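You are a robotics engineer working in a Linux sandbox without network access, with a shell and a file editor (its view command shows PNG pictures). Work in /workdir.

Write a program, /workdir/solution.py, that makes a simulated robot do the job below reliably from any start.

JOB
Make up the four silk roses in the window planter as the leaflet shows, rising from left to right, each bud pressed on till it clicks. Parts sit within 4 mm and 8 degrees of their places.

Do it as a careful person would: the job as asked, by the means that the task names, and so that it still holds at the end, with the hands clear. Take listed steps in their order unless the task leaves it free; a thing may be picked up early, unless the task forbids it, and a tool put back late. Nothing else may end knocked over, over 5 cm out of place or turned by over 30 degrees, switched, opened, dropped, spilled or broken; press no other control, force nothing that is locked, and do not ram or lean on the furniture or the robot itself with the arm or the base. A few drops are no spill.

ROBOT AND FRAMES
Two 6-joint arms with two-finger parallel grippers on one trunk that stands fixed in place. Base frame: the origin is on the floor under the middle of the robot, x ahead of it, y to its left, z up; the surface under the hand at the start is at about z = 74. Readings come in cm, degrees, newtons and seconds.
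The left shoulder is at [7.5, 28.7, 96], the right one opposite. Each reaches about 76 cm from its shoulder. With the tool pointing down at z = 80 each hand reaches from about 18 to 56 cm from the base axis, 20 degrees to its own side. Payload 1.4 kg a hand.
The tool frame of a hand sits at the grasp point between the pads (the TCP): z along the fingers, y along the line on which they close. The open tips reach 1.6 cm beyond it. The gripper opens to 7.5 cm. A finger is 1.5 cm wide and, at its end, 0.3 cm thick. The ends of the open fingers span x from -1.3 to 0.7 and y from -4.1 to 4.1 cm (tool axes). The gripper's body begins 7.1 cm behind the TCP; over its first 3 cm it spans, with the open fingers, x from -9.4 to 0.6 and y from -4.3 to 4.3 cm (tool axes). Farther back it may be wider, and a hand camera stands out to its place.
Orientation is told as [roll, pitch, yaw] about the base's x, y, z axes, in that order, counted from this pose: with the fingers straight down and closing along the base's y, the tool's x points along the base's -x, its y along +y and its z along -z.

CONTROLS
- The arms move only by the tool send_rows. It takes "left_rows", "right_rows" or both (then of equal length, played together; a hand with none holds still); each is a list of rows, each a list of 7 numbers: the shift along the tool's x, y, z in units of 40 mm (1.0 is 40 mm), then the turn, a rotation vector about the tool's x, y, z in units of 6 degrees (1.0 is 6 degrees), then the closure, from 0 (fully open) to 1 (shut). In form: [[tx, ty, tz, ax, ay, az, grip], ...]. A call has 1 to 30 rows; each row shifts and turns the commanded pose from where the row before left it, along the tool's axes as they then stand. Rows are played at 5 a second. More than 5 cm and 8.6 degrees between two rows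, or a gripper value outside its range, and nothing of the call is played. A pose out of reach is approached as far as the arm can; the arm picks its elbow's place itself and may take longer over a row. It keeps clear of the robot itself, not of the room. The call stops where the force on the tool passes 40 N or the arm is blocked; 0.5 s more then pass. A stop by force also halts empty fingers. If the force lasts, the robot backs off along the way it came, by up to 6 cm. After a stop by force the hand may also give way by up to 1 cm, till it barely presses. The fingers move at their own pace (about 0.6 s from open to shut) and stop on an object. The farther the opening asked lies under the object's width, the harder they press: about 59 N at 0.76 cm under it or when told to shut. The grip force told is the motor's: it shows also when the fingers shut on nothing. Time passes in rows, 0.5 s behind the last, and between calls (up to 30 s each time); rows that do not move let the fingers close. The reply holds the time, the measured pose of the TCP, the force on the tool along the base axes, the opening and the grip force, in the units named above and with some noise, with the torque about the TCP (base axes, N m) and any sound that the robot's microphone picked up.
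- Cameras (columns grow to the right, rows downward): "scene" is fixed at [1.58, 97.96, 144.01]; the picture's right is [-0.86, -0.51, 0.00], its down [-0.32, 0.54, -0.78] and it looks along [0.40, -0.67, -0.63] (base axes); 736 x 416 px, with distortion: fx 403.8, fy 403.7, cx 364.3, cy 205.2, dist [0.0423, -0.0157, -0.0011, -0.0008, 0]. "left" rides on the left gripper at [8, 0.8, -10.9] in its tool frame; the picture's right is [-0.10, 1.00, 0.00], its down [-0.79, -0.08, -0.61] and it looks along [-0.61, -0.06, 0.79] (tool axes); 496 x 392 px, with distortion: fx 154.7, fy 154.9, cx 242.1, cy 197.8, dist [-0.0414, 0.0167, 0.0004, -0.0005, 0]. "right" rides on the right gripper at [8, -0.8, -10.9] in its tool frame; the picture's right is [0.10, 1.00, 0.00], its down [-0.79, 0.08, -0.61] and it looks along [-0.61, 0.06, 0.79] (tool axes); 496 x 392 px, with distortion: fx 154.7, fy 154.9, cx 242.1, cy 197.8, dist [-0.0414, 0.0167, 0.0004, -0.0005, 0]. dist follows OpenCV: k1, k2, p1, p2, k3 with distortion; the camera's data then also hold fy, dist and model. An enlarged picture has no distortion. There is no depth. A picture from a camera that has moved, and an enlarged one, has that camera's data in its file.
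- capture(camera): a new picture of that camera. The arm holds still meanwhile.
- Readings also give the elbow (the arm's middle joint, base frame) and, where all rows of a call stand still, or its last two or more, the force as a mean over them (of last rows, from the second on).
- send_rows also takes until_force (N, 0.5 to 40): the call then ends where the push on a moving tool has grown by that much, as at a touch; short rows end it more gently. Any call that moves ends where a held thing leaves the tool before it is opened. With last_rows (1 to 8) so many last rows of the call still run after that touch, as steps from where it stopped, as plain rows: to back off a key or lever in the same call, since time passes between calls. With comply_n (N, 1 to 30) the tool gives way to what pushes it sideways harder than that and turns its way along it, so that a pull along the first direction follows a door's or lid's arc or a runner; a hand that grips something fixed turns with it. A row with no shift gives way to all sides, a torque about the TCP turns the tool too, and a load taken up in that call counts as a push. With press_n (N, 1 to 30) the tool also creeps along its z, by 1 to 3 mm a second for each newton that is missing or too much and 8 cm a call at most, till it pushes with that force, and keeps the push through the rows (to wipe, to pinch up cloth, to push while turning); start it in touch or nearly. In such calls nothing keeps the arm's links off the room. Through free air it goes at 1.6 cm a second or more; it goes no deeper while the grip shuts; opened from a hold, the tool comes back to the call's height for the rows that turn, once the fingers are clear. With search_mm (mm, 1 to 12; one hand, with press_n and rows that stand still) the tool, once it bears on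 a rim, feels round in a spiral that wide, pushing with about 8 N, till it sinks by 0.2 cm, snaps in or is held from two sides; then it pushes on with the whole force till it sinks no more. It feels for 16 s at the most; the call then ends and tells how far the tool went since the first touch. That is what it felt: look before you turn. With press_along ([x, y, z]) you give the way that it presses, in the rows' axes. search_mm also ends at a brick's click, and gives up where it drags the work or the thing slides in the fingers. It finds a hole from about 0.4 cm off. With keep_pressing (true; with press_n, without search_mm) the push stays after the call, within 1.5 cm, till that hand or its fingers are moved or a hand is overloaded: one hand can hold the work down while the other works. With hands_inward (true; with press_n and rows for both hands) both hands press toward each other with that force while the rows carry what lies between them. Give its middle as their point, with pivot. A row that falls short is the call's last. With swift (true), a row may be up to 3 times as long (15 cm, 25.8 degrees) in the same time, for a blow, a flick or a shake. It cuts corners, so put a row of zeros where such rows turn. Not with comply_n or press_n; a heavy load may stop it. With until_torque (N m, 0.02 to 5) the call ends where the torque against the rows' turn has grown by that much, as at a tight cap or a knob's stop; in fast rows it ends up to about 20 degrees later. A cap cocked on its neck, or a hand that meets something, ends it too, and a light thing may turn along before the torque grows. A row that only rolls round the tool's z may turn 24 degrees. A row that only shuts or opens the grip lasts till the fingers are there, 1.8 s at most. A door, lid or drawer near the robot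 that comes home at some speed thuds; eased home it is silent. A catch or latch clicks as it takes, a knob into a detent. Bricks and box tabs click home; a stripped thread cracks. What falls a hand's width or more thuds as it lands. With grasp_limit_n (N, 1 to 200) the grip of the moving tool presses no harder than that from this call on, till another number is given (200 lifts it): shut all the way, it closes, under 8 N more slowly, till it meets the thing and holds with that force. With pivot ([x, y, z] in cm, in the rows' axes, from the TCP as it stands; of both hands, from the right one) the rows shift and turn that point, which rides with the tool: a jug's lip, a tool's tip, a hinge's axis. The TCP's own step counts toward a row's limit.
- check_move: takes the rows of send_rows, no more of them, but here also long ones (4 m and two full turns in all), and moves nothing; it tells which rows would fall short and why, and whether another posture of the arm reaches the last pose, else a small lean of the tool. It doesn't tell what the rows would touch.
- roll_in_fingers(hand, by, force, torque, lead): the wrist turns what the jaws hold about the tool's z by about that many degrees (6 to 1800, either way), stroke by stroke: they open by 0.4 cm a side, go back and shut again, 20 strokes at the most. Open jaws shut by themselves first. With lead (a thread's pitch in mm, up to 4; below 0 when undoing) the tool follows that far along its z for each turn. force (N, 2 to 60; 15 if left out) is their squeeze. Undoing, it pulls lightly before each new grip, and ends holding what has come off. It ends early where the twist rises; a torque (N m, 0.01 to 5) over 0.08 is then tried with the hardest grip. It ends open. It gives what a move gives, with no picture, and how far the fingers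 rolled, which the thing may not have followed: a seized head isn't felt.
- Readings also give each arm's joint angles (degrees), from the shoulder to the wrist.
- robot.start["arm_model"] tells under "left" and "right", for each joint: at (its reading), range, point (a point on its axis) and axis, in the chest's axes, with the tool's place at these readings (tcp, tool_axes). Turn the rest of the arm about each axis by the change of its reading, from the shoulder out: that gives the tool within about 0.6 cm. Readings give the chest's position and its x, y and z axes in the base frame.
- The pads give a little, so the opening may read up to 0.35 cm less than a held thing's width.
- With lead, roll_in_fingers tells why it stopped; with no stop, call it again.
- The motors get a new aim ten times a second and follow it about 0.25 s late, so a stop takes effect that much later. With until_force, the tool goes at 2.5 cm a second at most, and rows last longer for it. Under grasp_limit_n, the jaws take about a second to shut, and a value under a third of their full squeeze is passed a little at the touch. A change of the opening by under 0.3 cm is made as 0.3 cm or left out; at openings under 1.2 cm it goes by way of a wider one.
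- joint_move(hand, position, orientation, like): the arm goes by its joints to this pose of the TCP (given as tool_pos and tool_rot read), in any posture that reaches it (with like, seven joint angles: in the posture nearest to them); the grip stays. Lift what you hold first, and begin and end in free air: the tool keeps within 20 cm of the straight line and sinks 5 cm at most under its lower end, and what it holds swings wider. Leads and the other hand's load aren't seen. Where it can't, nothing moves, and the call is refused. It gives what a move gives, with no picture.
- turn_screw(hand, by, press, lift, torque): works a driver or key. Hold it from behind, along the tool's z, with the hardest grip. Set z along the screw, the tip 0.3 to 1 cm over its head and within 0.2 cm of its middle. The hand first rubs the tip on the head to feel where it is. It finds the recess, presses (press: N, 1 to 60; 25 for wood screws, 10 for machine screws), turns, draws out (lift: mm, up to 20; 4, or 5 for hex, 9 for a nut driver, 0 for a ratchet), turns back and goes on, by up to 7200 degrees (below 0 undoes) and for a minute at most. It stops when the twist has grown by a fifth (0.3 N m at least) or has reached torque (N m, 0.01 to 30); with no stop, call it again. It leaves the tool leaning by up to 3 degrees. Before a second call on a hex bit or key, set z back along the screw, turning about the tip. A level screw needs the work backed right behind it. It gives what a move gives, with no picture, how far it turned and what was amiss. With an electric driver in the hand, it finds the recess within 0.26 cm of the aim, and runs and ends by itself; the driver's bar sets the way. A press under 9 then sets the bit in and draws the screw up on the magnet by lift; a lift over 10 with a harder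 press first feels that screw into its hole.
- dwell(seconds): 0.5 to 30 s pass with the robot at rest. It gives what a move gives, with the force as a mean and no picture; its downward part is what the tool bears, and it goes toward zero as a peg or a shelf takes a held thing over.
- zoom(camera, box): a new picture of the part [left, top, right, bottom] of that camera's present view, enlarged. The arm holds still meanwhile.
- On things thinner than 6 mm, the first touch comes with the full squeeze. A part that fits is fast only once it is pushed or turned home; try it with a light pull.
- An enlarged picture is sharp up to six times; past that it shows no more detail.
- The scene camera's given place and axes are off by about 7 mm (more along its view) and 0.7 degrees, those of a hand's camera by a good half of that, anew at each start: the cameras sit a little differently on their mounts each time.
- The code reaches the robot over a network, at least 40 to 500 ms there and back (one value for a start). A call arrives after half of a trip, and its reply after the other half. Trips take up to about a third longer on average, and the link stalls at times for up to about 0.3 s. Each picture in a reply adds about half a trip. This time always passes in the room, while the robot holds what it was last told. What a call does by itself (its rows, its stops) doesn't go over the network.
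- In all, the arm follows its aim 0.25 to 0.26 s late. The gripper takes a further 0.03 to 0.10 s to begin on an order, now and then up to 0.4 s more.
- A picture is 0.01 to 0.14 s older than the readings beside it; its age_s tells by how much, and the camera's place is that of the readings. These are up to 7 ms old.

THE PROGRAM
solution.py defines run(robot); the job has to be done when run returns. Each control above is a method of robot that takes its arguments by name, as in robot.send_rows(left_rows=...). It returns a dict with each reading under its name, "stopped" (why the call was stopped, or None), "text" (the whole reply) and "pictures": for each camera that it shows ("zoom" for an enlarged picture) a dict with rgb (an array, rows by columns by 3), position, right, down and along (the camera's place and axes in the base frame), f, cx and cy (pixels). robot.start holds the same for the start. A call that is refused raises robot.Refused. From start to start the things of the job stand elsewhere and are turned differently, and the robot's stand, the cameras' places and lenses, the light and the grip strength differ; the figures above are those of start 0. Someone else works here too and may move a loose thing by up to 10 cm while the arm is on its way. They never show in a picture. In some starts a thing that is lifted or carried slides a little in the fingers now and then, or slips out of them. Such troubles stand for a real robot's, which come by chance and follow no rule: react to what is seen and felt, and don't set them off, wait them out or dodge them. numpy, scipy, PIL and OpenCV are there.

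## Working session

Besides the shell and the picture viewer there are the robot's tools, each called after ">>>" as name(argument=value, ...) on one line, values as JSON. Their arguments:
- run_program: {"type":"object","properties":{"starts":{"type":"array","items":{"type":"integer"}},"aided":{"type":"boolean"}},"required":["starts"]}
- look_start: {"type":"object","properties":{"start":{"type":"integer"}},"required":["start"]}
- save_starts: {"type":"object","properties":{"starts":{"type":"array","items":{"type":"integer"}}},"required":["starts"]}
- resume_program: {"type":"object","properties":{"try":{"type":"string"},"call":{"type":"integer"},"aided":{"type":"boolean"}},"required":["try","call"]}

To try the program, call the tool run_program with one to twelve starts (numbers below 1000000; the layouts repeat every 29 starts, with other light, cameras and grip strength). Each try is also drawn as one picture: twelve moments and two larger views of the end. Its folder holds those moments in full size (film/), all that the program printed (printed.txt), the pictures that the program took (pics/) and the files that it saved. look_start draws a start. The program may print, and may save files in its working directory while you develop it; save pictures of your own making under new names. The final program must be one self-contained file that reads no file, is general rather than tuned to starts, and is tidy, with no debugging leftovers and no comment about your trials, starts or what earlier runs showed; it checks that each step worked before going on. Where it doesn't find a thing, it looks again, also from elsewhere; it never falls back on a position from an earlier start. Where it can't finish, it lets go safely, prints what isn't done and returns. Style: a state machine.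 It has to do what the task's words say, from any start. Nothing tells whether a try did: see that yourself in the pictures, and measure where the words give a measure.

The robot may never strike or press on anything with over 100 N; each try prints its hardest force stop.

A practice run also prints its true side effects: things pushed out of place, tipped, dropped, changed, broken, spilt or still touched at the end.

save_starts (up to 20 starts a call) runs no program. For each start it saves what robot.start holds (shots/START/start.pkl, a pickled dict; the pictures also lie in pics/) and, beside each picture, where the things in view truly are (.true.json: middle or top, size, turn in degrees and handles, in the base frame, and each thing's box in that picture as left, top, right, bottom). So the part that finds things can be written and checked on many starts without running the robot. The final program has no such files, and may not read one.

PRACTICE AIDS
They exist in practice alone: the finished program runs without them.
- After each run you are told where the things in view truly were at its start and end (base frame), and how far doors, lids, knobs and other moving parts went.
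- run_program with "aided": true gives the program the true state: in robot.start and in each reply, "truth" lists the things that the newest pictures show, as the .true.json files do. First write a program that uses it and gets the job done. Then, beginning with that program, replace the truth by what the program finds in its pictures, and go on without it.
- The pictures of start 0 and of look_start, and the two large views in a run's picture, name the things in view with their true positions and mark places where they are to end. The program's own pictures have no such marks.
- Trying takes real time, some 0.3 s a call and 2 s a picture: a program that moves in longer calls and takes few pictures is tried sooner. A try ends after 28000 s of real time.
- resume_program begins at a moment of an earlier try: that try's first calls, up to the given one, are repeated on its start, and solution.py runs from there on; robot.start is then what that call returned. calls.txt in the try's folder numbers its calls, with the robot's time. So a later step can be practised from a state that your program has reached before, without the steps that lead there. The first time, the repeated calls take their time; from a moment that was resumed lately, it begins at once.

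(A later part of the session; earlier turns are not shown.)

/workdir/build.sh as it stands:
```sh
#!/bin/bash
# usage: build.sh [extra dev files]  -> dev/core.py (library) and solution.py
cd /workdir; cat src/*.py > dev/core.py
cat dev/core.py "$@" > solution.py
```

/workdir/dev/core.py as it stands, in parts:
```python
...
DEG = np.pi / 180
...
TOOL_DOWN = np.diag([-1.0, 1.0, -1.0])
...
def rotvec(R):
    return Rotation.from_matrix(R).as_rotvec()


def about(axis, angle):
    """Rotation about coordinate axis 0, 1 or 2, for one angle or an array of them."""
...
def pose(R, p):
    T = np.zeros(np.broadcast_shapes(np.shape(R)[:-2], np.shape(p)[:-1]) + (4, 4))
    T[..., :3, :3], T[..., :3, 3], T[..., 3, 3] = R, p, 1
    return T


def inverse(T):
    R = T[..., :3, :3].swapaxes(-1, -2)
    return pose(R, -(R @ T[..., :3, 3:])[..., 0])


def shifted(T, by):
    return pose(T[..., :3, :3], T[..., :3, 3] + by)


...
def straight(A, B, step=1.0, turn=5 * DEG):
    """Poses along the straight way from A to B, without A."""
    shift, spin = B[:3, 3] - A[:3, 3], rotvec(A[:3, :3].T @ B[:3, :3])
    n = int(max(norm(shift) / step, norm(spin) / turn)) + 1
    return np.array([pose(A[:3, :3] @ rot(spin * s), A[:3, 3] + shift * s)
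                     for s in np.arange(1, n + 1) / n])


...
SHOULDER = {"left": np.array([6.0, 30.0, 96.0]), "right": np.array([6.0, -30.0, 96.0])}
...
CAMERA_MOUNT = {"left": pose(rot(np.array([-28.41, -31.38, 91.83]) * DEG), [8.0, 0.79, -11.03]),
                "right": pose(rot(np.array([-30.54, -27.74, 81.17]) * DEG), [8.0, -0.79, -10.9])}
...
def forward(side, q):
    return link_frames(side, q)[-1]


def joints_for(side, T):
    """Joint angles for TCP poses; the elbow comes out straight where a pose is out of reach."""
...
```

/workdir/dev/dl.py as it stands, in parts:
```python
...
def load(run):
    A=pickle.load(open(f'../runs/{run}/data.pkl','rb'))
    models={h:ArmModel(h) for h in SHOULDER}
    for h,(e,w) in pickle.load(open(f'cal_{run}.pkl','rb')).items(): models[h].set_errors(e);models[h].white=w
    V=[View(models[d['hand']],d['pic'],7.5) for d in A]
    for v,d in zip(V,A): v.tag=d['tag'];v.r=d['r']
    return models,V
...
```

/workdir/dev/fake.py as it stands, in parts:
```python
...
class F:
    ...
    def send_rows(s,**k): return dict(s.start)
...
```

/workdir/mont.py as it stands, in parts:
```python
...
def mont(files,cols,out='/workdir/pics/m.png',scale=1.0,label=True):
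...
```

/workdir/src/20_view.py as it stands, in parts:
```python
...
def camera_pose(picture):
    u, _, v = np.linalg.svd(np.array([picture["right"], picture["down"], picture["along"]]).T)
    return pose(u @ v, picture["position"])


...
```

```bash
cd /workdir && cat src/40_shapes.py dev/dl.py dev/exp2.py dev/t_cal.py show.py mont.py
```

```text
# ---------------------------------------------------------------------------------------------
# The kit's parts. Each has its origin at the middle of its foot and z along its hole.
# ---------------------------------------------------------------------------------------------

def leaf(heading, root, tip, width, twist, arch, peak):
    """A blade from root to tip (each radius and height), as two convex halves."""
    s = np.linspace(0, 1, 11)[:, None]
    root, tip = np.array([root[0], 0, root[1]]), np.array([tip[0], 0, tip[1]])
    face = np.cross(unit(tip - root), Y)
    across, face = np.cos(twist) * Y + np.sin(twist) * face, np.cos(twist) * face - np.sin(twist) * Y
    rib = root + s * (tip - root) + arch * 4 * s * (1 - s) * face
    half = (width / 2 * np.sin(np.pi * s ** peak) + 0.02) * across
    blade = np.stack([rib - half, rib - 0.04 * face, rib + half], 1) @ about(2, heading).T
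    return [blade[:6].reshape(-1, 3), blade[5:].reshape(-1, 3)]


class Shape:
    """A turned body (convex profiles of radius and height) with any leaves on it."""

    def __init__(self, name, profiles, leaves=(), repeat=0.0):
        self.name = name
        self.repeat = repeat             # the turn after which it looks the same; 0 if it is round
        self.body = [lathe(profile) for profile in profiles]
        self.pieces = self.body + list(leaves)
        radii, heights = np.concatenate(profiles).T
        self.radius_at = lambda z: np.interp(z, heights, radii)
        self.height = heights.max()
        self.middle = self.height / 2 * Z
        rings = [(self.radius_at(z), z) for z in np.linspace(0, self.height, int(self.height / 0.4) + 1)]
        self.core = np.concatenate([lathe([(r, z)], int(r * 14) + 3) for r, z in rings])
        self.frill = np.concatenate([np.zeros((0, 3)), *leaves])
        self.skin = np.concatenate([self.core, self.frill])
        self.extent = norm(self.skin - self.middle).max()


SPIKE = 7.2                              # a stem's thin end, from its collar to its tip


def stem_shape(name, length):
    collar = length - SPIKE
    return Shape(name, [[(0.25, 0), (0.4, 0.2), (0.4, collar - 0.6)],
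                        [(0.4, collar - 0.6), (0.6, collar - 0.3), (0.6, collar)],
                        [(0.25, collar), (0.25, length - 0.25), (0.18, length - 0.07), (0.03, length)]])


STEMS = [stem_shape(f"{name} stem", 13.2 + 2 * i) for i, name in enumerate(("short", "middle", "tall", "tallest"))]
SPRIG = Shape("leaf sprig", [[(0.55, 0), (0.55, 4.0)]],
              leaf(90 * DEG, (0.5, 0.7), (4.2, 2.4), 2.3, 0.5, 0.2, 0.9)
              + leaf(-90 * DEG, (0.5, 0.7), (4.2, 1.6), 2.3, 0.5, 0.2, 0.9), 360 * DEG)
CALYX = Shape("calyx", [[(0.6, 0), (0.88, 0.4), (0.88, 1.6)]],
              [half for k in range(5) for half in leaf(k * 72 * DEG, (0.8, 1.4), (1.8, 1.15), 0.6, 0, 0.03, 0.9)],
              72 * DEG)
RING = Shape("petal ring", [[(1.1, 0), (1.9, 0.6), (2.45, 1.2), (2.65, 1.95), (2.3, 2.35)]])
BUD = Shape("bud", [[(0.75, 0), (1.35, 1.1), (1.55, 2.2), (1.55, 3.7), (1.2, 3.9)]])

PLANTER_LOW, PLANTER_HIGH = np.array([-16.0, -4.0, 0.0]), np.array([16.0, 4.0, 5.0])
SOCKETS = np.array([[x, 0.0, 4.7] for x in (-12, -4, 4, 12)])      # from left to right
SOCKET_RIMS = [lathe([(0.9, -0.1), (0.9, 0)]) + socket for socket in SOCKETS]


# ---------------------------------------------------------------------------------------------
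# Fitting a shape's outline to pictures
# ---------------------------------------------------------------------------------------------

def outline(view, pieces, cover=()):
    """Points on the pieces' visible outline, their outward normals in the picture, and their piece."""
    points, normals, owners = [np.zeros((0, 3))], [np.zeros((0, 2))], [np.zeros(0, int)]
    for index, piece in enumerate(pieces):
        pixels = view.project(piece)
        if view.depth(piece).min() < 2 or (pixels.max(0) < 0).any() or (pixels.min(0) > view.size).any():
            continue
        hull = cv2.convexHull(pixels.astype(np.float32), returnPoints=False).ravel()
        following = np.roll(hull, -1)
        edges = pixels[following] - pixels[hull]
        ends = np.cumsum(norm(edges))
        along = np.arange(1.0, ends[-1], 3.0)
        edge = np.searchsorted(ends, along)
        back = ((ends[edge] - along) / norm(edges)[edge])[:, None]
        points.append(piece[hull[edge]] * back + piece[following[edge]] * (1 - back))
        normals.append(unit(edges[edge, ::-1] * [1, -1]))
        owners.append(np.full(len(edge), index))
    points, normals, owners = map(np.concatenate, (points, normals, owners))
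    pixels = view.project(points)
    seen = view.contains(pixels, 4) & (view.label_at(points) != HIDDEN)
    seen &= view.lookup(view.silhouette([*pieces, *cover]), pixels + 2.5 * normals, 0) == 0
    return points[seen], normals[seen], owners[seen]


def edge_offsets(view, pixels, normals, colour, reach):
    """How far out along each normal the colour ends (pixels), and whether it does so within reach."""
    steps = np.arange(-reach - 4, reach + 5)
    labels = view.lookup(view.labels, pixels[:, None] + normals[:, None] * steps[:, None], HIDDEN)
    inside, outside = np.cumsum(labels == colour, 1), np.cumsum((labels != colour) & (labels != HIDDEN), 1)
    places = steps[3:-3] + 0.5
    clarity = np.minimum(inside[:, 3:-3] - inside[:, :-6], outside[:, 6:] - outside[:, 3:-3])
    best = (clarity - 1.5 * abs(places) / (reach + 2)).argmax(1)
    fine = places[best, None] + np.arange(-4, 4.1, 0.5)
    spots = (pixels[:, None] + normals[:, None] * fine[..., None]).astype(np.float32)
    profile = cv2.remap(view.rgb, spots[..., 0], spots[..., 1], cv2.INTER_LINEAR, borderMode=cv2.BORDER_REPLICATE)
    slope = norm(ndimage.gaussian_filter1d(profile.astype(float), 1.2, axis=1, order=1, mode="nearest"))
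    weight = np.maximum(slope - 0.6 * slope.max(1, keepdims=True), 0) + 1e-9
    return (fine * weight).sum(1) / weight.sum(1), clarity[np.arange(len(best)), best] >= 2


@dataclass
class Fit:
    T: np.ndarray
    agreement: float                     # the share of the outline that lies on an edge in the pictures
    length: float                        # how much outline was in sight


def fit_outline(pieces, colour, T, views, spread, slack=0.6, tolerance=0.05, firm=None, cover=(), steps=7):
    """Moves pose T till the outline lies on the colour's edges.

    spread tells how far T may be off: three turns about its own axes, then three shifts along the base's.
    Edges are sought up to slack away. Only the first firm pieces are taken to be exact within tolerance.
    """
    pivot = np.concatenate(pieces[:firm]).mean(0)
    start, prior = T, np.diag(np.asarray(spread, float) ** -2)
    agreement = length = 0.0
    for step in range(steps):
        search = max(slack * 0.55 ** step, 2 * tolerance)
        centre, R = transform(T, pivot), T[:3, :3]
        H = prior.copy()
        g = -prior @ np.r_[rotvec(start[:3, :3].T @ R), centre - transform(start, pivot)]
        placed = [transform(T, piece) for piece in pieces]
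        agreement = length = 0.0
        for view in views:
            points, normals, owners = outline(view, placed, cover)
            if len(points) < 5:
                continue
            pixel = view.depth(points) / view.f
            pixels = view.project(points)
            offsets, found = edge_offsets(view, pixels, normals, colour, int(search / np.median(pixel)) + 2)
            outward = np.c_[normals, -(normals * (pixels - view.centre)).sum(1) / view.f] @ view.T[:3, :3].T
            gaps, outward = offsets * pixel / norm(outward), unit(outward)
            noise = np.hypot(np.where(owners < (firm or len(pieces)), tolerance, 0.12), 0.6 * pixel)
            weight = found / noise ** 2 / (1 + (gaps / np.maximum(1.5 * noise, search / 2)) ** 2) ** 2
            weight *= min(1.0, 30 / len(points))
            J = np.c_[np.cross(points - centre, outward) @ R, outward]
            H += J.T @ (J * weight[:, None])
            g += J.T @ (weight * gaps)
            agreement += (3 * pixel * (found & (abs(gaps) < 2 * noise))).sum()
            length += 3 * pixel.sum()
        move = np.linalg.solve(H, g)
        R = R @ rot(move[:3])
        T = pose(R, centre + move[3:] - R @ pivot)
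    return Fit(T, agreement / (length + 1e-9), length)


from core import *
import pickle,sys,time,json,glob
sys.path.insert(0,'..');from mont import mont
np.set_printoptions(precision=2,suppress=True,linewidth=220)
def load(run):
    A=pickle.load(open(f'../runs/{run}/data.pkl','rb'))
    models={h:ArmModel(h) for h in SHOULDER}
    for h,(e,w) in pickle.load(open(f'cal_{run}.pkl','rb')).items(): models[h].set_errors(e);models[h].white=w
    V=[View(models[d['hand']],d['pic'],7.5) for d in A]
    for v,d in zip(V,A): v.tag=d['tag'];v.r=d['r']
    return models,V
def truth(s):
    seen={}
    for f in sorted(glob.glob(f'/workdir/shots/{s%29}/pics/*.true.json')):
        for t in json.load(open(f))['things']: seen[(t['name'],tuple(t['centre']))]=t
    return [seen[k] for k in sorted(seen)]
def tri(obs):
    A=np.zeros((3,3));b=np.zeros(3)
    for v,p in obs:
        d=v.rays(p);M=np.eye(3)-np.outer(d,d);A+=M;b+=M@v.eye
    x=np.linalg.solve(A,b);return x,np.array([norm(np.cross(x-v.eye,v.rays(p))) for v,p in obs])
def plane_view(v,o,ex,ey,w,h,s=60,grid=True):
    """warp picture onto plane o+a*ex+b*ey, a in w, b in h (b up)"""
    a,b=np.meshgrid(np.arange(w[0],w[1],1/s),np.arange(h[1],h[0],-1/s))
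    px=v.project(o+a[...,None]*ex+b[...,None]*ey).astype(np.float32)
    im=cv2.remap(v.rgb[...,::-1].copy(),px[...,0],px[...,1],cv2.INTER_CUBIC);im=(255*(im/255.)**.7).astype(np.uint8)
    if grid:
        for x in np.arange(np.ceil(w[0]),w[1]):
            im[::3,int(round((x-w[0])*s))]=(255,255,0);cv2.putText(im,f'{x:.0f}',(int((x-w[0])*s)+2,10),0,.35,(0,0,255))
        for y in np.arange(np.floor(h[1]),h[0],-1):
            im[int(round((h[1]-y)*s)),::3]=(255,255,0);cv2.putText(im,f'{y:.0f}',(0,int((h[1]-y)*s)-2),0,.35,(0,0,255))
    return im
def draw(v,pieces,c=None,r=None,size=220,col=(0,0,255)):
    c=np.concatenate(pieces).mean(0) if c is None else c
    r=r or norm(np.concatenate(pieces)-c).max()*1.15
    s=size/2/(r*v.f/v.depth(c));p=v.project(c);A=np.array([[-s,0,size/2+s*p[0]],[0,-s,size/2+s*p[1]]])
    im=cv2.warpAffine(v.rgb[...,::-1].copy(),A,(size,size),flags=cv2.INTER_CUBIC);im=(255*(im/255.)**.75).astype(np.uint8)
    pts=outline(v,pieces)[0]
    for q in v.project(pts)@A[:,:2].T+A[:,2]:
        x,y=np.rint(q).astype(int)
        if 0<=x<size and 0<=y<size: im[y,x]=col;im[y,min(x+1,size-1)]=col
    return im
def true_pose(t,shape):
    return pose(about(2,t['yaw']*DEG),np.array(t['centre'])-shape.middle)
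import pickle,time
SURVEY={'left':[(40, 15, 80, 65, 20, 35), (55, 25, 70, 65, 15, 80),(60,10,85,75,0,0), (70, -10, 120, 65, 35, -70),(20, -20, 130, 20, -20, -65), (-15, 25, 90, 30, 40, -75),  (-45, 20, 80, 70, -35, -85),(-30, -5, 95, 80, -20, -40), (-55, 15, 90, 75, -40, 85),(0, -20, 120, 55, 25, 80),
  (-20,5,120,35,0,-20),(30,5,120,40,10,55)],
 'right':[(-70, -15, 125, 80, -40, 80),(-25,10,85,70,0,0), (-45, -15, 115, 60, -25, -80),(-15, 0, 95, 75, -30, -25), (30, -15, 125, 20, -25, -80), (30, 30, 60, 65, -40, -90),(40, 35, 65, 75, 35, -70),(60, -20, 125, 75, 25, -60), (55, 5, 95, 70, 40, 85), (45, 5, 110, 15, 30, 75),(35, 30, 65, 75, -5, 75),
  (20,40,85,35,0,0),(0,15,115,35,-10,-30)]}
def tp(x,y,z,yaw,pitch,roll=0): return pose(rz(np.radians(yaw))@ry(-np.radians(pitch))@TOOL_DOWN@rz(np.radians(roll)),[x,y,z])
MOUNT={'left':pose(rot(np.radians([-28.45,-31.35,91.8])),[7.98,.8,-11.03]),'right':pose(rot(np.radians([-30.6,-27.75,81.1])),[8.05,-.8,-10.92])}
PARK={'left':fk('left',np.radians([60,-20,110,60,0,0])),'right':fk('right',np.radians([-40,-20,110,60,0,0]))}
def run(robot):
    s=robot.start
    cmd={h:pose(from_rpy(s[h+'_tool_rot']),s[h+'_tool_pos']) for h in SIDE}
    data=[];t0=time.time();last={}
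    def play(h,Ts,g=0):
        rows=[]
        for T in Ts:
            D=inv(cmd[h])@T;cmd[h]=T
            rows.append([float(x) for x in [*D[:3,3]/4,*np.degrees(rotvec(D[:3,:3]))/6,g]])
        for i in range(0,len(rows),30): r=robot.send_rows(**{h+'_rows':rows[i:i+30]})
        if r['stopped']: print(r['stopped'])
        last.clear();last.update(r);return r
    def go(h,T1,g=0):
        q0=ik(h,cmd[h]);q1=ik(h,T1)
        for n in range(1,200):
            Ts=[fk(h,q0+(q1-q0)*i/n) for i in range(n+1)]
            Ds=[inv(a)@b for a,b in zip(Ts,Ts[1:])]
            if all(np.linalg.norm(D[:3,3])<4 and np.linalg.norm(rotvec(D[:3,:3]))<.14 for D in Ds): break
        if hasattr(robot,'fake'): print(h,n,T1[:3,3].round(),round(min(min(T[2,3],(T@MOUNT[h])[2,3]-2,(T@[-9.4,0,-7,1])[2]) for T in Ts)),round(max(T[0,3] for T in Ts)),reach(h,T1),end=' | ')
        return play(h,Ts[1:]+[T1]*2,g)
    def zoom(h,box,tag):
        c=robot.zoom(camera=h,box=[int(b) for b in box])['pictures']['zoom']
        data.append(dict(hand=h,r={k:v for k,v in last.items() if k!='pictures'},pic=c,tag=tag,cmd=cmd[h]))
    def at(h,P,tag,m=6):
        Y=(inv(cmd[h]@MOUNT[h])@[*P,1])[:3];u=Y[:2]/Y[2]*154.7+[242,198];w=np.array([248,196])/m;u=np.clip(u,w,[496,392]-w)
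        zoom(h,[*(u-w),*(u+w)],tag)
    go('right',PARK['right'])
    for h in SIDE:
        for k,p in enumerate(SURVEY[h]):
            go(h,fk(h,np.radians(p)))
            zoom(h,[0,10,248,206],'s');zoom(h,[248,10,496,206],'s')
            if k in(1,7,11):
                zoom(h,[160,150,243,216],'tip');zoom(h,[245,150,328,216],'tip')
        go(h,PARK[h])
    if abs(s['left_tool_pos'][1]-9.11)<.3:
        h='right'
        rng=np.random.default_rng(0)
        def view(P,el,dist):
            best=None;P=np.array(P);az0=np.degrees(np.arctan2(P[1]+30,P[0]-6))
            for k in range(3000):
                az=np.radians(az0+rng.uniform(-20,20));e=np.radians(el+rng.uniform(-10,5))
                c=P+dist*rng.uniform(1,1.3)*np.array([-np.cos(e)*np.cos(az),-np.cos(e)*np.sin(az),np.sin(e)])
                T=tp(0,0,0,az0+rng.uniform(-40,40),rng.uniform(-10,75));T[:3,3]=c-T[:3,:3]@MOUNT[h][:3,3]
                Y=(inv(T@MOUNT[h])@[*P,1])[:3];u=Y[:2]/Y[2]*154.7+[242,198]
                if reach(h,T) and T[2,3]>81 and 40<u[1]<155 and abs(u[0]-242)<100:
                    sc=abs(np.degrees(e)-el)+abs(u[1]-150)/10+abs(u[0]-242)/10
                    if best is None or sc<best[0]: best=(sc,T)
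            return best[1]
        def up(T): return pose(T[:3,:3],T[:3,3]+[-2,-1,4])
        for P,tag,els in (((47.3,-15.2,75.2),'ring',(75,45,17)),((38.5,-6.5,76),'bud',(75,45,17)),((23.5,-11.5,75.5),'calyx',(80,60)),((57.4,8,74.8),'calyx',(30,17))):
            for el in els:
                T=view(P,el,18)
                if reach(h,up(cmd[h])): go(h,up(cmd[h]))
                if reach(h,up(T)): go(h,up(T))
                go(h,T);at(h,P,tag,5)
        go(h,tp(45,-5,92,40,50))
        go(h,tp(30,-12,102,90,50));
        for p in ((30,10,96,0,0),(30,10,96,-90,0),(30,10,96,-45,0)):
            go('left',tp(*p));zoom(h,[80,60,410,320],'hand');at(h,cmd['left'][:3,3]+[0,0,3],'hand',5)
        go(h,tp(30,-10,109,90,60))
        for p in ((30,10,92,0,0),(30,10,92,-90,0)):
            go('left',tp(*p));at(h,cmd['left'][:3,3]+[0,0,12],'hand',2.5)
    pickle.dump(data,open('data.pkl','wb'))
from dl import *
for run in sys.argv[1:]:
    A=pickle.load(open(f'../runs/{run}/data.pkl','rb'))
    models={h:ArmModel(h) for h in SHOULDER}
    V=[View(models[d['hand']],d['pic'],7.5) for d in A if d['tag']=='s']
    t=time.time()
    for h,m in models.items(): balance_white(m,[v for v in V if v.model is m])
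    print(run,calibrate_arms(list(models.values()),V),time.time()-t)
    pickle.dump({h:(m.errors,m.white) for h,m in models.items()},open(f'cal_{run}.pkl','wb'))
import json,sys,glob
for s in sys.argv[1:]:
    seen={}
    for f in sorted(glob.glob(f'shots/{s}/pics/*.true.json')):
        d=json.load(open(f))
        for t in d['things']:
            seen[(t['name'],tuple(t.get('centre',[])))]=t
    print('START',s)
    for k in sorted(seen):
        t=dict(seen[k]); t.pop('box',0); print('  ',t['name'],t['centre'],t['yaw'],t['tilt'], {k:v for k,v in t.items() if k not in ('name','centre','yaw','tilt','size','foot_top_z')} or '')
import sys,cv2,numpy as np
def mont(files,cols,out='/workdir/pics/m.png',scale=1.0,label=True):
    ims=[]
    for f in files:
        im=cv2.imread(f) if isinstance(f,str) else f
        if scale!=1: im=cv2.resize(im,None,fx=scale,fy=scale,interpolation=cv2.INTER_AREA if scale<1 else cv2.INTER_CUBIC)
        if isinstance(f,str) and label: cv2.putText(im,f.split('/')[-1][:-4],(3,12),0,0.45,(0,255,255),1)
        ims.append(im)
    h=max(i.shape[0] for i in ims);w=max(i.shape[1] for i in ims)
    rows=-(-len(ims)//cols)
    M=np.zeros((rows*h,cols*w,3),np.uint8)
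    for k,i in enumerate(ims): M[k//cols*h:k//cols*h+i.shape[0],k%cols*w:k%cols*w+i.shape[1]]=i
    cv2.imwrite(out,M)
if __name__=='__main__':
    mont(sys.argv[3:],int(sys.argv[1]),scale=float(sys.argv[2]))
```

View /workdir/start0/pics/000_scene.png

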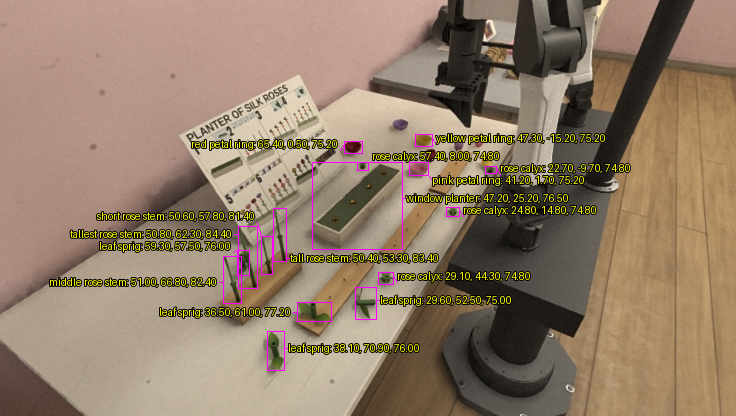

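View /workdir/pics/leaflet.png

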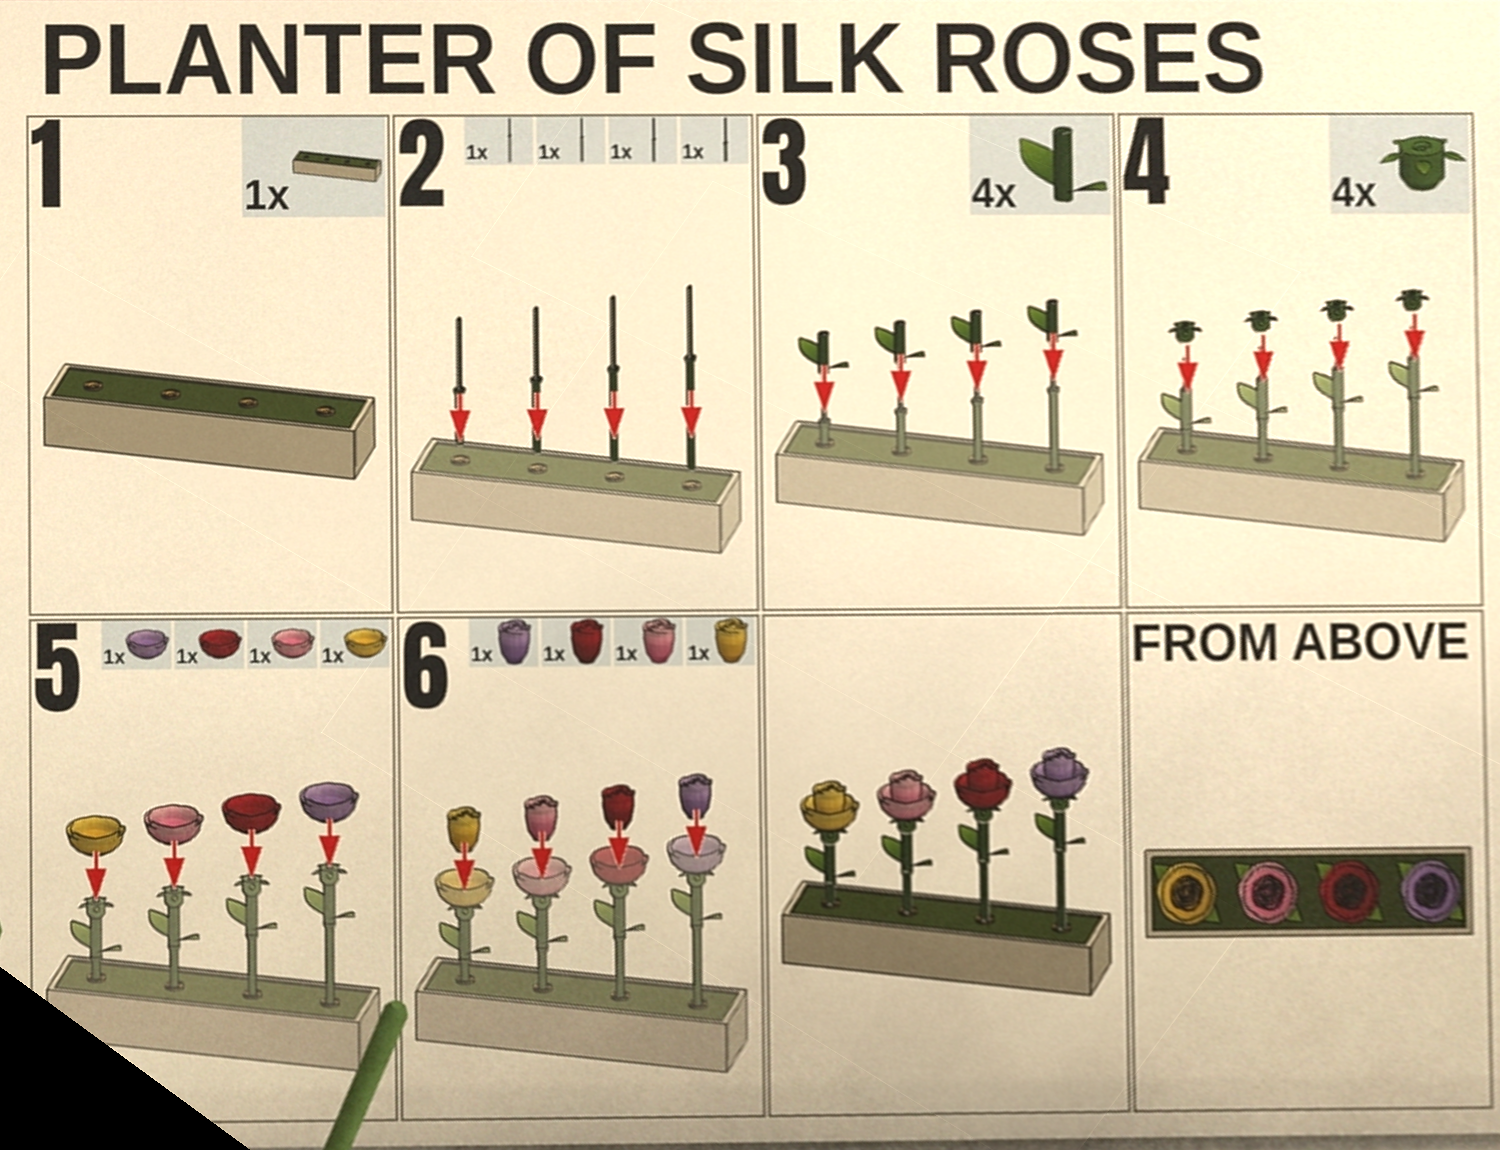

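```bash
cd /workdir && python show.py 0 7 11 && cat shots/0/pics/*scene*.true.json | head -c 1500; ls runs; ls runs/006_start0
```

```text
START 0
   leaf sprig [29.6, 52.5, 75.0] 43.0 103 
   leaf sprig [36.5, 61.0, 77.2] -90.0 0 
   leaf sprig [38.1, 70.9, 76.0] -128.0 0 
   leaf sprig [59.3, 57.5, 76.0] -145.0 0 
   middle rose stem [51.0, 66.8, 82.4] -93.0 0 
   pink petal ring [41.2, 1.7, 75.2] 161.0 0 
   red petal ring [65.4, 0.5, 75.2] 109.0 0 
   rose calyx [22.7, -9.7, 74.8] -5.0 0 
   rose calyx [24.8, 14.8, 74.8] -109.0 0 
   rose calyx [29.1, 44.3, 74.8] -94.0 0 
   rose calyx [57.4, 8.0, 74.8] 92.0 0 
   short rose stem [50.6, 57.8, 81.4] -93.0 0 
   tall rose stem [50.4, 53.3, 83.4] -93.0 0 
   tallest rose stem [50.8, 62.3, 84.4] -93.0 0 
   window planter [47.2, 25.2, 76.5] -91.0 0 
   yellow petal ring [47.3, -15.2, 75.2] -15.0 0 
START 7
   leaf sprig [27.0, 40.5, 76.0] 127.0 0 
   leaf sprig [34.5, 61.0, 76.0] 161.0 0 
   leaf sprig [58.0, 30.2, 76.0] -135.0 0 
   leaf sprig [58.0, 59.6, 76.0] -18.0 0 
   middle rose stem [45.2, 62.2, 82.4] -86.0 0 
   pink petal ring [58.9, 12.0, 75.2] -154.0 0 
   red petal ring [39.6, -26.4, 75.2] 1.0 0 
   rose calyx [26.9, 7.5, 74.8] 93.0 0 
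   rose calyx [28.9, 33.6, 75.3] 66.0 60 
   rose calyx [35.7, 8.8, 75.1] 147.0 44 
   rose calyx [38.2, 22.5, 74.8] -133.0 0 
   short rose stem [45.8, 53.2, 81.4] -86.0 0 
   tall rose stem [46.1, 48.7, 83.4] -86.0 0 
   tallest rose stem [45.5, 57.7, 84.4] -86.0 0 
   window planter [47.4, 23.1, 76.5] -88.0 0 
   yellow petal ring [45.2, -0.1, 75.2] 130.0 0 
START 11
   leaf sprig [26.8, 25.6, 76.0] -92.0 0 
   leaf sprig [40.4, 44.0, 75.2] 23.0 70 
   leaf sprig [48.0, 56.3, 76.0] 174.0 0 
   leaf sprig [55.1, 35.7, 76.0] 124.0 0 
   middle rose stem [45.4, 46.2, 82.4] -92.0 0 
   pink petal ring [38.3, -37.7, 75.2] 155.0 0 
   red petal ring [38.7, -19.7, 75.2] 31.0 0 
   rose calyx [21.6, 2.4, 74.8] -6.0 0 
   rose calyx [30.4, 16.2, 74.8] -99.0 1 
   rose calyx [54.4, 11.2, 74.8] 85.0 0 
   rose calyx [55.1, 21.4, 74.8] -1.0 0 
   short rose stem [45.2, 37.2, 81.4] -92.0 0 
   tall rose stem [45.0, 32.7, 83.4] -92.0 0 
   tallest rose stem [45.3, 41.7, 84.4] -92.0 0 
   window planter [39.4, 7.6, 76.5] 87.0 0 
   yellow petal ring [54.3, -13.5, 75.2] -164.0 0 
{"time_s": 0.0, "things": [{"name": "window planter", "centre": [47.2, 25.2, 76.5], "size": [32.0, 8.0, 5.0], "yaw": -91.0, "tilt": 0, "foot_top_z": [74.0, 79.0], "box": [312, 162, 402, 249]}, {"name": "short rose stem", "centre": [50.6, 57.8, 81.4], "size": [1.2, 1.2, 13.2], "yaw": -93.0, "tilt": 0, "foot_top_z": [74.8, 88.0], "box": [261, 236, 272, 274]}, {"name": "leaf sprig", "centre": [36.5, 61.0, 77.2], "size": [2.2, 8.4, 4.0], "yaw": -90.0, "tilt": 0, "foot_top_z": [75.2, 79.2], "box": [297, 302, 331, 321]}, {"name": "rose calyx", "centre": [24.8, 14.8, 74.8], "size": [3.3, 3.4, 1.6], "yaw": -109.0, "tilt": 0, "foot_top_z": [74.0, 75.6], "box": [446, 207, 459, 216]}, {"name": "yellow petal ring", "centre":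 [47.3, -15.2, 75.2], "size": [5.6, 5.3, 2.4], "yaw": -15.0, "tilt": 0, "foot_top_z": [74.0, 76.4], "box": [415, 134, 432, 146]}, {"name": "middle rose stem", "centre": [51.0, 66.8, 82.4], "size": [1.2, 1.2, 15.2], "yaw": -93.0, "tilt": 0, "foot_top_z": [74.8, 90.0], "box": [223, 256, 241, 303]}, {"name": "leaf sprig", "centre": [29.6, 52.5, 75.0], "size": [2.2, 8.4, 4.0], "yaw": 43.0, "tilt": 103, "foot_top_z": [73.5, 76.5], "box": [355, 287, 376, 319]}, {"name": "rose calyx", "centre": [29.1, 44.3, 74.8], "size": [3.3, 3.4, 1.6], "yaw": -94.0, "tilt": 0, "foot_top_z": [74.0, 75.6], "box": [378, 272, 393, 284]}, {"name": "pink petal ring", "centre": [41.2, 1.7, 75.2], "size": [5.6, 5.3, 2.4], "yaw": 161.0, "tilt": 0, "foot_top_z": [74.0, 76.4], "box": [409, 162, 428,003_start0
004_start0
005_start0
005_start5
005_start8
006_start0
006_start11
006_start7
calls.txt
data.pkl
film
film.png
pics
printed.txt
solution.py
```

```bash
cd /workdir && ./build.sh && cd dev && cat > t0.py <<'E'
from dl import *
m,V=load('006_start0')
S=[v for v in V if v.tag=='s']
print(len(S))
mont([v.rgb[::-1,::-1,::-1].copy() for v in [S[i] for i in (1,0,5,4,11,10,15,14,27,26,31,30,35,34,41,40)]],4,scale=0.75)
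E
python t0.py
```

```text
50
```

View /workdir/pics/m.png

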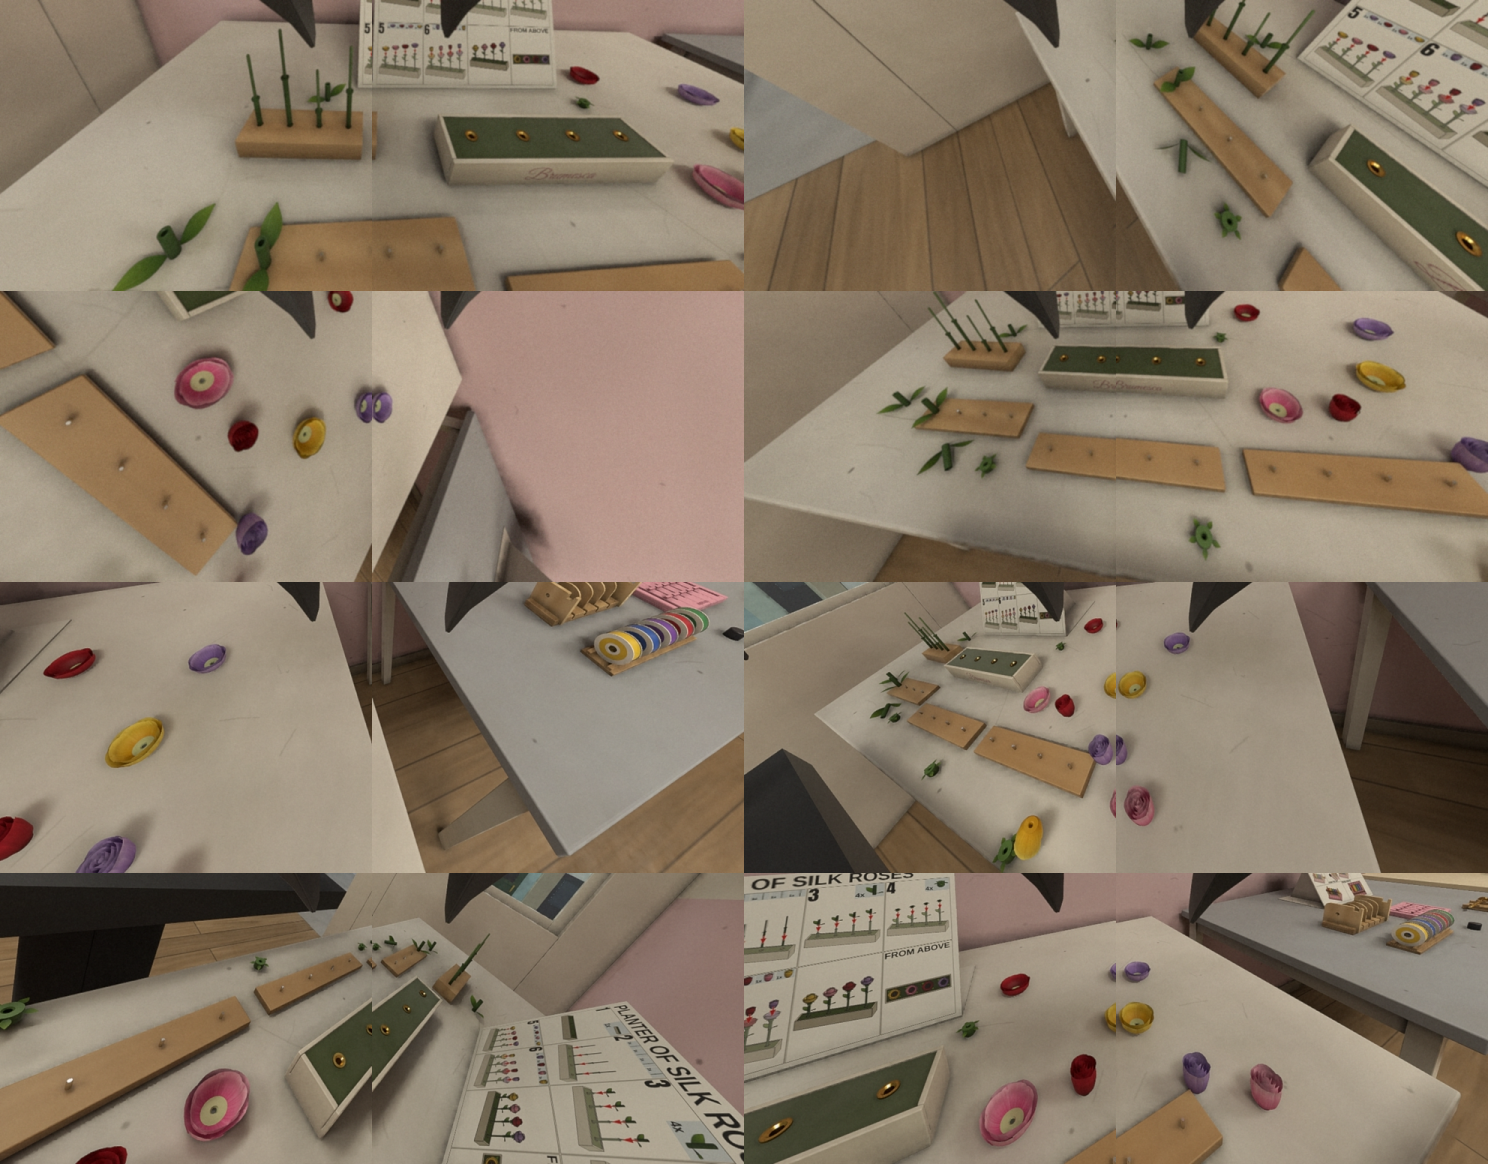

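```bash
cd /workdir && df -h . | tail -1 && cd dev && cat > t_k.py <<'E'
from dl import *
def jac(side,q):
    T=forward(side,q);J=[]
    for e in np.eye(6)*1e-5:
        T2=forward(side,q+e);J.append(np.r_[(T2[:3,3]-T[:3,3])/100,rotvec(T2[:3,:3]@T[:3,:3].T)]/1e-5)
    return np.array(J).T
if __name__=='__main__':
  for run in ('006_start0','006_start7','006_start11'):
    A=pickle.load(open(f'../runs/{run}/data.pkl','rb'))
    for h in SHOULDER:
        E=[];Tq=[];seen=set()
        for d in A:
            r=d['r']
            if d['hand']!=h or r['time'] in seen or d['tag']=='hand': continue
            seen.add(r['time'])
            q=joints_for(h,camera_pose(d['pic'])@inverse(CAMERA_MOUNT[h]));qc=joints_for(h,d['cmd'])
            F=np.r_[r.get(h+'_mean force',r[h+'_ft_force']),r[h+'_wrist_torque']]
            E.append(qc-q);Tq.append(jac(h,q).T@F)
        E=np.array(E);Tq=np.array(Tq)
        print(run,h,'k',np.array([np.polyfit(E[:,j],Tq[:,j],1)[0] for j in range(6)]),'corr',np.array([np.corrcoef(E[:,j],Tq[:,j])[0,1] for j in range(6)]))
        if run=='006_start0' and h=='left': print(np.c_[E/DEG,Tq]);print(r['text']);print(q/DEG,r[h+'_joint angles'])
E
python t_k.py
```

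```text
/dev/vda        252G  1.8G   80G   3% /
006_start0 left k [ -3.06  20.7  -79.65 -14.5   -3.24  -6.55] corr [-0.04  0.57 -0.68 -0.14 -0.28 -0.3 ]
[[ 0.12  0.2   0.05 -0.61  0.54  0.35 -0.1   0.72  1.48  1.01 -0.08 -0.11]
 [-0.02  0.16  0.12 -0.21 -0.32  0.16 -0.14  0.3   0.92  0.79  0.05 -0.15]
 [ 0.19 -1.01  0.9   0.16 -0.38 -0.31 -0.08 -0.26 -0.98 -0.79  0.05  0.01]
 [ 0.3  -0.66  0.83 -0.45  0.45 -0.21  0.15 -0.06 -0.63 -0.4   0.09 -0.07]
 [-0.44 -0.56  0.56 -0.51 -0.52 -0.05 -0.02 -0.2  -0.73 -0.43  0.   -0.08]
 [-0.18  0.46 -0.09 -0.21  0.11 -0.13 -0.88  0.33  1.22  0.7   0.19  0.22]
 [-0.35 -0.54 -0.3   0.34 -0.32 -0.72 -0.16 -0.   -0.51 -0.48  0.04 -0.07]
 [-0.1  -0.64  0.6  -0.    0.29  0.01 -0.18 -0.32 -1.03 -0.64 -0.05 -0.07]
 [-0.47  0.73 -0.57 -0.09 -0.59 -0.09  0.39 -0.01  0.53  0.37  0.11 -0.13]
 [ 0.01 -0.48  0.89 -0.94  0.08 -0.22  0.1  -0.49 -1.17 -0.62 -0.02  0.13]
 [-0.35  0.36  0.35 -0.54 -0.35 -0.53  0.04 -0.2  -0.07  0.09 -0.01  0.01]
 [-0.07  0.24  0.03 -0.18  0.15  0.03  0.02  0.41  1.2   0.73 -0.02 -0.11]]
time: 188.8
left_tool_pos: [30.1, 10.12, 91.88]
left_tool_rot: [-0.4, 0.4, -89.6]
left_ft_force: [2.0, -1.8, 1.1]
left_mean force: [2.03, -1.54, 0.14]
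left_wrist_torque: [-0.02, -0.03, 0.0]
left_gripper_width: 7.5
left_finger_force: 0.0
left_joint angles: [45.2, 17.3, 0.0, 98.7, 64.6, 90.0, -44.4]
left_elbow: [12.9, 23.01, 121.2]
right_tool_pos: [30.07, -9.97, 108.58]
right_tool_rot: [0.4, -59.3, 89.8]
right_ft_force: [0.8, 0.4, -1.1]
right_mean force: [-0.06, 0.52, -1.56]
right_wrist_torque: [-0.01, -0.04, -0.01]
right_gripper_width: 7.5
right_finger_force: 0.0
right_joint angles: [18.3, -10.1, 0.0, 101.5, 61.0, 35.1, -57.2]
right_elbow: [3.48, -30.81, 122.0]
left joints allow a turn about the tool's z of: [70.0, -170.0]
chest position: [0.02, 0.0, 96.0]
chest axes: [[1.0, 0.0, 0.0], [0.0, 1.0, 0.0], [0.0, 0.0, 1.0]]
[ 30.07   4.76 119.97  40.18   9.85  54.97] [45.2, 17.3, 0.0, 98.7, 64.6, 90.0, -44.4]
006_start0 right k [-29.98  20.02 -48.86  19.75  -2.07  -6.93] corr [-0.47  0.59 -0.76  0.29 -0.14 -0.49]
006_start7 left k [-12.5   27.62 -78.73   5.93   3.4   -8.24] corr [-0.2   0.75 -0.79  0.08  0.42 -0.4 ]
006_start7 right k [-34.91  23.58 -32.72  -6.92  -0.42  -2.6 ] corr [-0.35  0.44 -0.28 -0.09 -0.03 -0.11]
006_start11 left k [ -9.62  11.48 -60.34 -22.91   3.8  -10.63] corr [-0.13  0.28 -0.52 -0.36  0.39 -0.73]
006_start11 right k [ -5.33  13.51 -60.87  20.83   3.42  -2.34] corr [-0.14  0.45 -0.87  0.31  0.25 -0.27]
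```

```bash
cd /workdir && cat > dev/exp3.py <<'E'
import pickle
def run(robot):
    s=robot.start;h='left'
    def read(r): return pose(Rotation.from_euler('xyz',r[h+'_tool_rot'],degrees=True).as_matrix()@TOOL_DOWN,r[h+'_tool_pos'])
    cmd=[read(s)];log=[]
    def play(Ts,g,tag,**kw):
        rows=[]
        for T in Ts:
            D=inverse(cmd[0])@T;cmd[0]=T
            rows.append([float(x) for x in [*D[:3,3]/4,*np.degrees(rotvec(D[:3,:3]))/6,g]])
        for i in range(0,len(rows),30): r=robot.send_rows(**{h+'_rows':rows[i:i+30]},**kw)
        log.append(dict(tag=tag,qc=joints_for(h,cmd[0]),q=joints_for(h,read(r)),r={k:v for k,v in r.items() if k!='pictures'}))
        return r
    def goq(q1,n,g,tag):
        q0=joints_for(h,cmd[0]);return play([forward(h,q0+(q1-q0)*(i+1)/n) for i in range(n)],g,tag)
    play([cmd[0]]*2,0,'start')
    T0=pose(about(1,-20*DEG)@TOOL_DOWN,[40,25,95]);q0=joints_for(h,T0)
    goq(q0,15,0,'go')
    r=robot.dwell(seconds=2);log.append(dict(tag='dwell',qc=q0,q=joints_for(h,read(r)),r=r))
    for a in list(np.arange(0,2.1,.25))+list(np.arange(1.75,-2.1,-.25))+list(np.arange(-1.75,2.1,.25)):
        goq(q0+a*DEG,1,0,'hyst')
    for n in (1,2,4,8):
        for a in (-3,3): goq(q0+a*DEG,n,0,f'step{n}')
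    for k in range(3):
        play([forward(h,q0+(-1)**(i+k)*a*DEG) for i,a in enumerate(np.linspace(2,0,10))],0,'dither')
    for g in (0.2,0.5,0.8,0.9,0.95,1): play([cmd[0]],g,f'grip{g}')
    for pitch in (0,30):
        T1=pose(about(1,-pitch*DEG)@TOOL_DOWN,[26 if pitch==0 else 29,0 if pitch==0 else 4,82])
        T1[:3,:3]=about(2,-50*DEG)@T1[:3,:3]
        goq(joints_for(h,T1),15,1,'go')
        for z in np.arange(77.5,72,-.5):
            r=play([shifted(T1,Z*(z-82))]*3,1,f'press{pitch}')
            if r['stopped'] or r[h+'_ft_force'][2]>25: break
        play(straight(cmd[0],T1,2),1,'up')
    pickle.dump(log,open('log.pkl','wb'))
E
./build.sh dev/exp3.py
```

```text
(no output)
```

>>> run_program(starts=[0,29])

```text
start 0: the program crashed; ended at 44 s after 45 calls; force stops 0; side effects: none; picture: runs/007_start0/film.png
truly, at the start (base frame, cm): window planter middle [47.2, 25.2, 76.5], turned -91.0 degrees; short rose stem middle [50.6, 57.8, 81.4], turned -93.0 degrees; leaf sprig middle [36.5, 61.0, 77.2], turned -90.0 degrees; rose calyx middle [24.8, 14.8, 74.8], turned -109.0 degrees; yellow petal ring middle [47.3, -15.2, 75.2], turned -15.0 degrees; middle rose stem middle [51.0, 66.8, 82.4], turned -93.0 degrees; leaf sprig middle [29.6, 52.5, 75.0], turned 43.0 degrees; rose calyx middle [29.1, 44.3, 74.8], turned -94.0 degrees; pink petal ring middle [41.2, 1.7, 75.2], turned 161.0 degrees; tall rose stem middle [50.4, 53.3, 83.4], turned -93.0 degrees; leaf sprig middle [59.3, 57.5, 76.0], turned -145.0 degrees; rose calyx middle [57.4, 8.0, 74.8], turned 92.0 degrees; red petal ring middle [65.4, 0.5, 75.2], turned 109.0 degrees; tallest rose stem middle [50.8, 62.3, 84.4], turned -93.0 degrees; leaf sprig middle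 [38.1, 70.9, 76.0], turned -128.0 degrees; rose calyx middle [22.7, -9.7, 74.8], turned -5.0 degrees
truly, at the end (base frame, cm): window planter middle [47.2, 25.2, 76.5], turned -91.0 degrees; short rose stem middle [50.6, 57.8, 81.4], turned -93.0 degrees; leaf sprig middle [36.5, 61.0, 77.2], turned -90.0 degrees; rose calyx middle [24.8, 14.8, 74.8], turned -109.0 degrees; yellow petal ring middle [47.3, -15.2, 75.2], turned -15.0 degrees; middle rose stem middle [51.0, 66.8, 82.4], turned -93.0 degrees; leaf sprig middle [29.6, 52.5, 75.0], turned 43.0 degrees; rose calyx middle [29.1, 44.3, 74.8], turned -94.0 degrees; pink petal ring middle [41.2, 1.7, 75.2], turned 161.0 degrees; tall rose stem middle [50.4, 53.3, 83.4], turned -93.0 degrees; leaf sprig middle [59.3, 57.5, 76.0], turned -145.0 degrees; rose calyx middle [57.4, 8.0, 74.8], turned 92.0 degrees; red petal ring middle [65.4, 0.5, 75.2], turned 109.0 degrees; tallest rose stem middle [50.8, 62.3, 84.4], turned -93.0 degrees; leaf sprig middle [38.1, 70.9, 76.0], turned -128.0 degrees; rose calyx middle [22.7, -9.7, 74.8], turned -5.0 degrees
Traceback (most recent call last):
  File "solution.py", line 621, in run
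    for a in (-3,3): goq(q0+a*DEG,n,0,f'step{n}')
                     ~~~^^^^^^^^^^^^^^^^^^^^^^^^^
  File "solution.py", line 613, in goq
    q0=joints_for(h,cmd[0]);return play([forward(h,q0+(q1-q0)*(i+1)/n) for i in range(n)],g,tag)
                                   ~~~~^^^^^^^^^^^^^^^^^^^^^^^^^^^^^^^^^^^^^^^^^^^^^^^^^^^^^^^^^
  File "solution.py", line 609, in play
    for i in range(0,len(rows),30): r=robot.send_rows(**{h+'_rows':rows[i:i+30]},**kw)
                                      ~~~~~~~~~~~~~~~^^^^^^^^^^^^^^^^^^^^^^^^^^^^^^^^^
Refused: row 1 steps farther than a row can; nothing moved

start 29: the program crashed; ended at 45 s after 45 calls; force stops 0; side effects: none; picture: runs/007_start29/film.png
truly, at the start (base frame, cm): window planter middle [47.2, 25.2, 76.5], turned -91.0 degrees; short rose stem middle [50.6, 57.8, 81.4], turned -93.0 degrees; leaf sprig middle [36.5, 61.0, 77.2], turned -90.0 degrees; rose calyx middle [24.8, 14.8, 74.8], turned -109.0 degrees; yellow petal ring middle [47.3, -15.2, 75.2], turned -15.0 degrees; middle rose stem middle [51.0, 66.8, 82.4], turned -93.0 degrees; leaf sprig middle [29.6, 52.5, 75.0], turned 43.0 degrees; rose calyx middle [29.1, 44.3, 74.8], turned -94.0 degrees; pink petal ring middle [41.2, 1.7, 75.2], turned 161.0 degrees; tall rose stem middle [50.4, 53.3, 83.4], turned -93.0 degrees; leaf sprig middle [59.3, 57.5, 76.0], turned -145.0 degrees; rose calyx middle [57.4, 8.0, 74.8], turned 92.0 degrees; red petal ring middle [65.4, 0.5, 75.2], turned 109.0 degrees; tallest rose stem middle [50.8, 62.3, 84.4], turned -93.0 degrees; leaf sprig middle [38.1, 70.9, 76.0], turned -128.0 degrees; rose calyx middle [22.7, -9.7, 74.8], turned -5.0 degrees
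truly, at the end (base frame, cm): window planter middle [47.2, 25.2, 76.5], turned -91.0 degrees; short rose stem middle [50.6, 57.8, 81.4], turned -93.0 degrees; leaf sprig middle [36.5, 61.0, 77.2], turned -90.0 degrees; rose calyx middle [24.8, 14.8, 74.8], turned -109.0 degrees; yellow petal ring middle [47.3, -15.2, 75.2], turned -15.0 degrees; middle rose stem middle [51.0, 66.8, 82.4], turned -93.0 degrees; leaf sprig middle [29.6, 52.5, 75.0], turned 43.0 degrees; rose calyx middle [29.1, 44.3, 74.8], turned -94.0 degrees; pink petal ring middle [41.2, 1.7, 75.2], turned 161.0 degrees; tall rose stem middle [50.4, 53.3, 83.4], turned -93.0 degrees; leaf sprig middle [59.3, 57.5, 76.0], turned -145.0 degrees; rose calyx middle [57.4, 8.0, 74.8], turned 92.0 degrees; red petal ring middle [65.4, 0.5, 75.2], turned 109.0 degrees; tallest rose stem middle [50.8, 62.3, 84.4], turned -93.0 degrees; leaf sprig middle [38.1, 70.9, 76.0], turned -128.0 degrees; rose calyx middle [22.7, -9.7, 74.8], turned -5.0 degrees
Traceback (most recent call last):
  File "solution.py", line 621, in run
    for a in (-3,3): goq(q0+a*DEG,n,0,f'step{n}')
                     ~~~^^^^^^^^^^^^^^^^^^^^^^^^^
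  File "solution.py", line 613, in goq
    q0=joints_for(h,cmd[0]);return play([forward(h,q0+(q1-q0)*(i+1)/n) for i in range(n)],g,tag)
                                   ~~~~^^^^^^^^^^^^^^^^^^^^^^^^^^^^^^^^^^^^^^^^^^^^^^^^^^^^^^^^^
  File "solution.py", line 609, in play
    for i in range(0,len(rows),30): r=robot.send_rows(**{h+'_rows':rows[i:i+30]},**kw)
                                      ~~~~~~~~~~~~~~~^^^^^^^^^^^^^^^^^^^^^^^^^^^^^^^^^
Refused: row 1 steps farther than a row can; nothing moved
```

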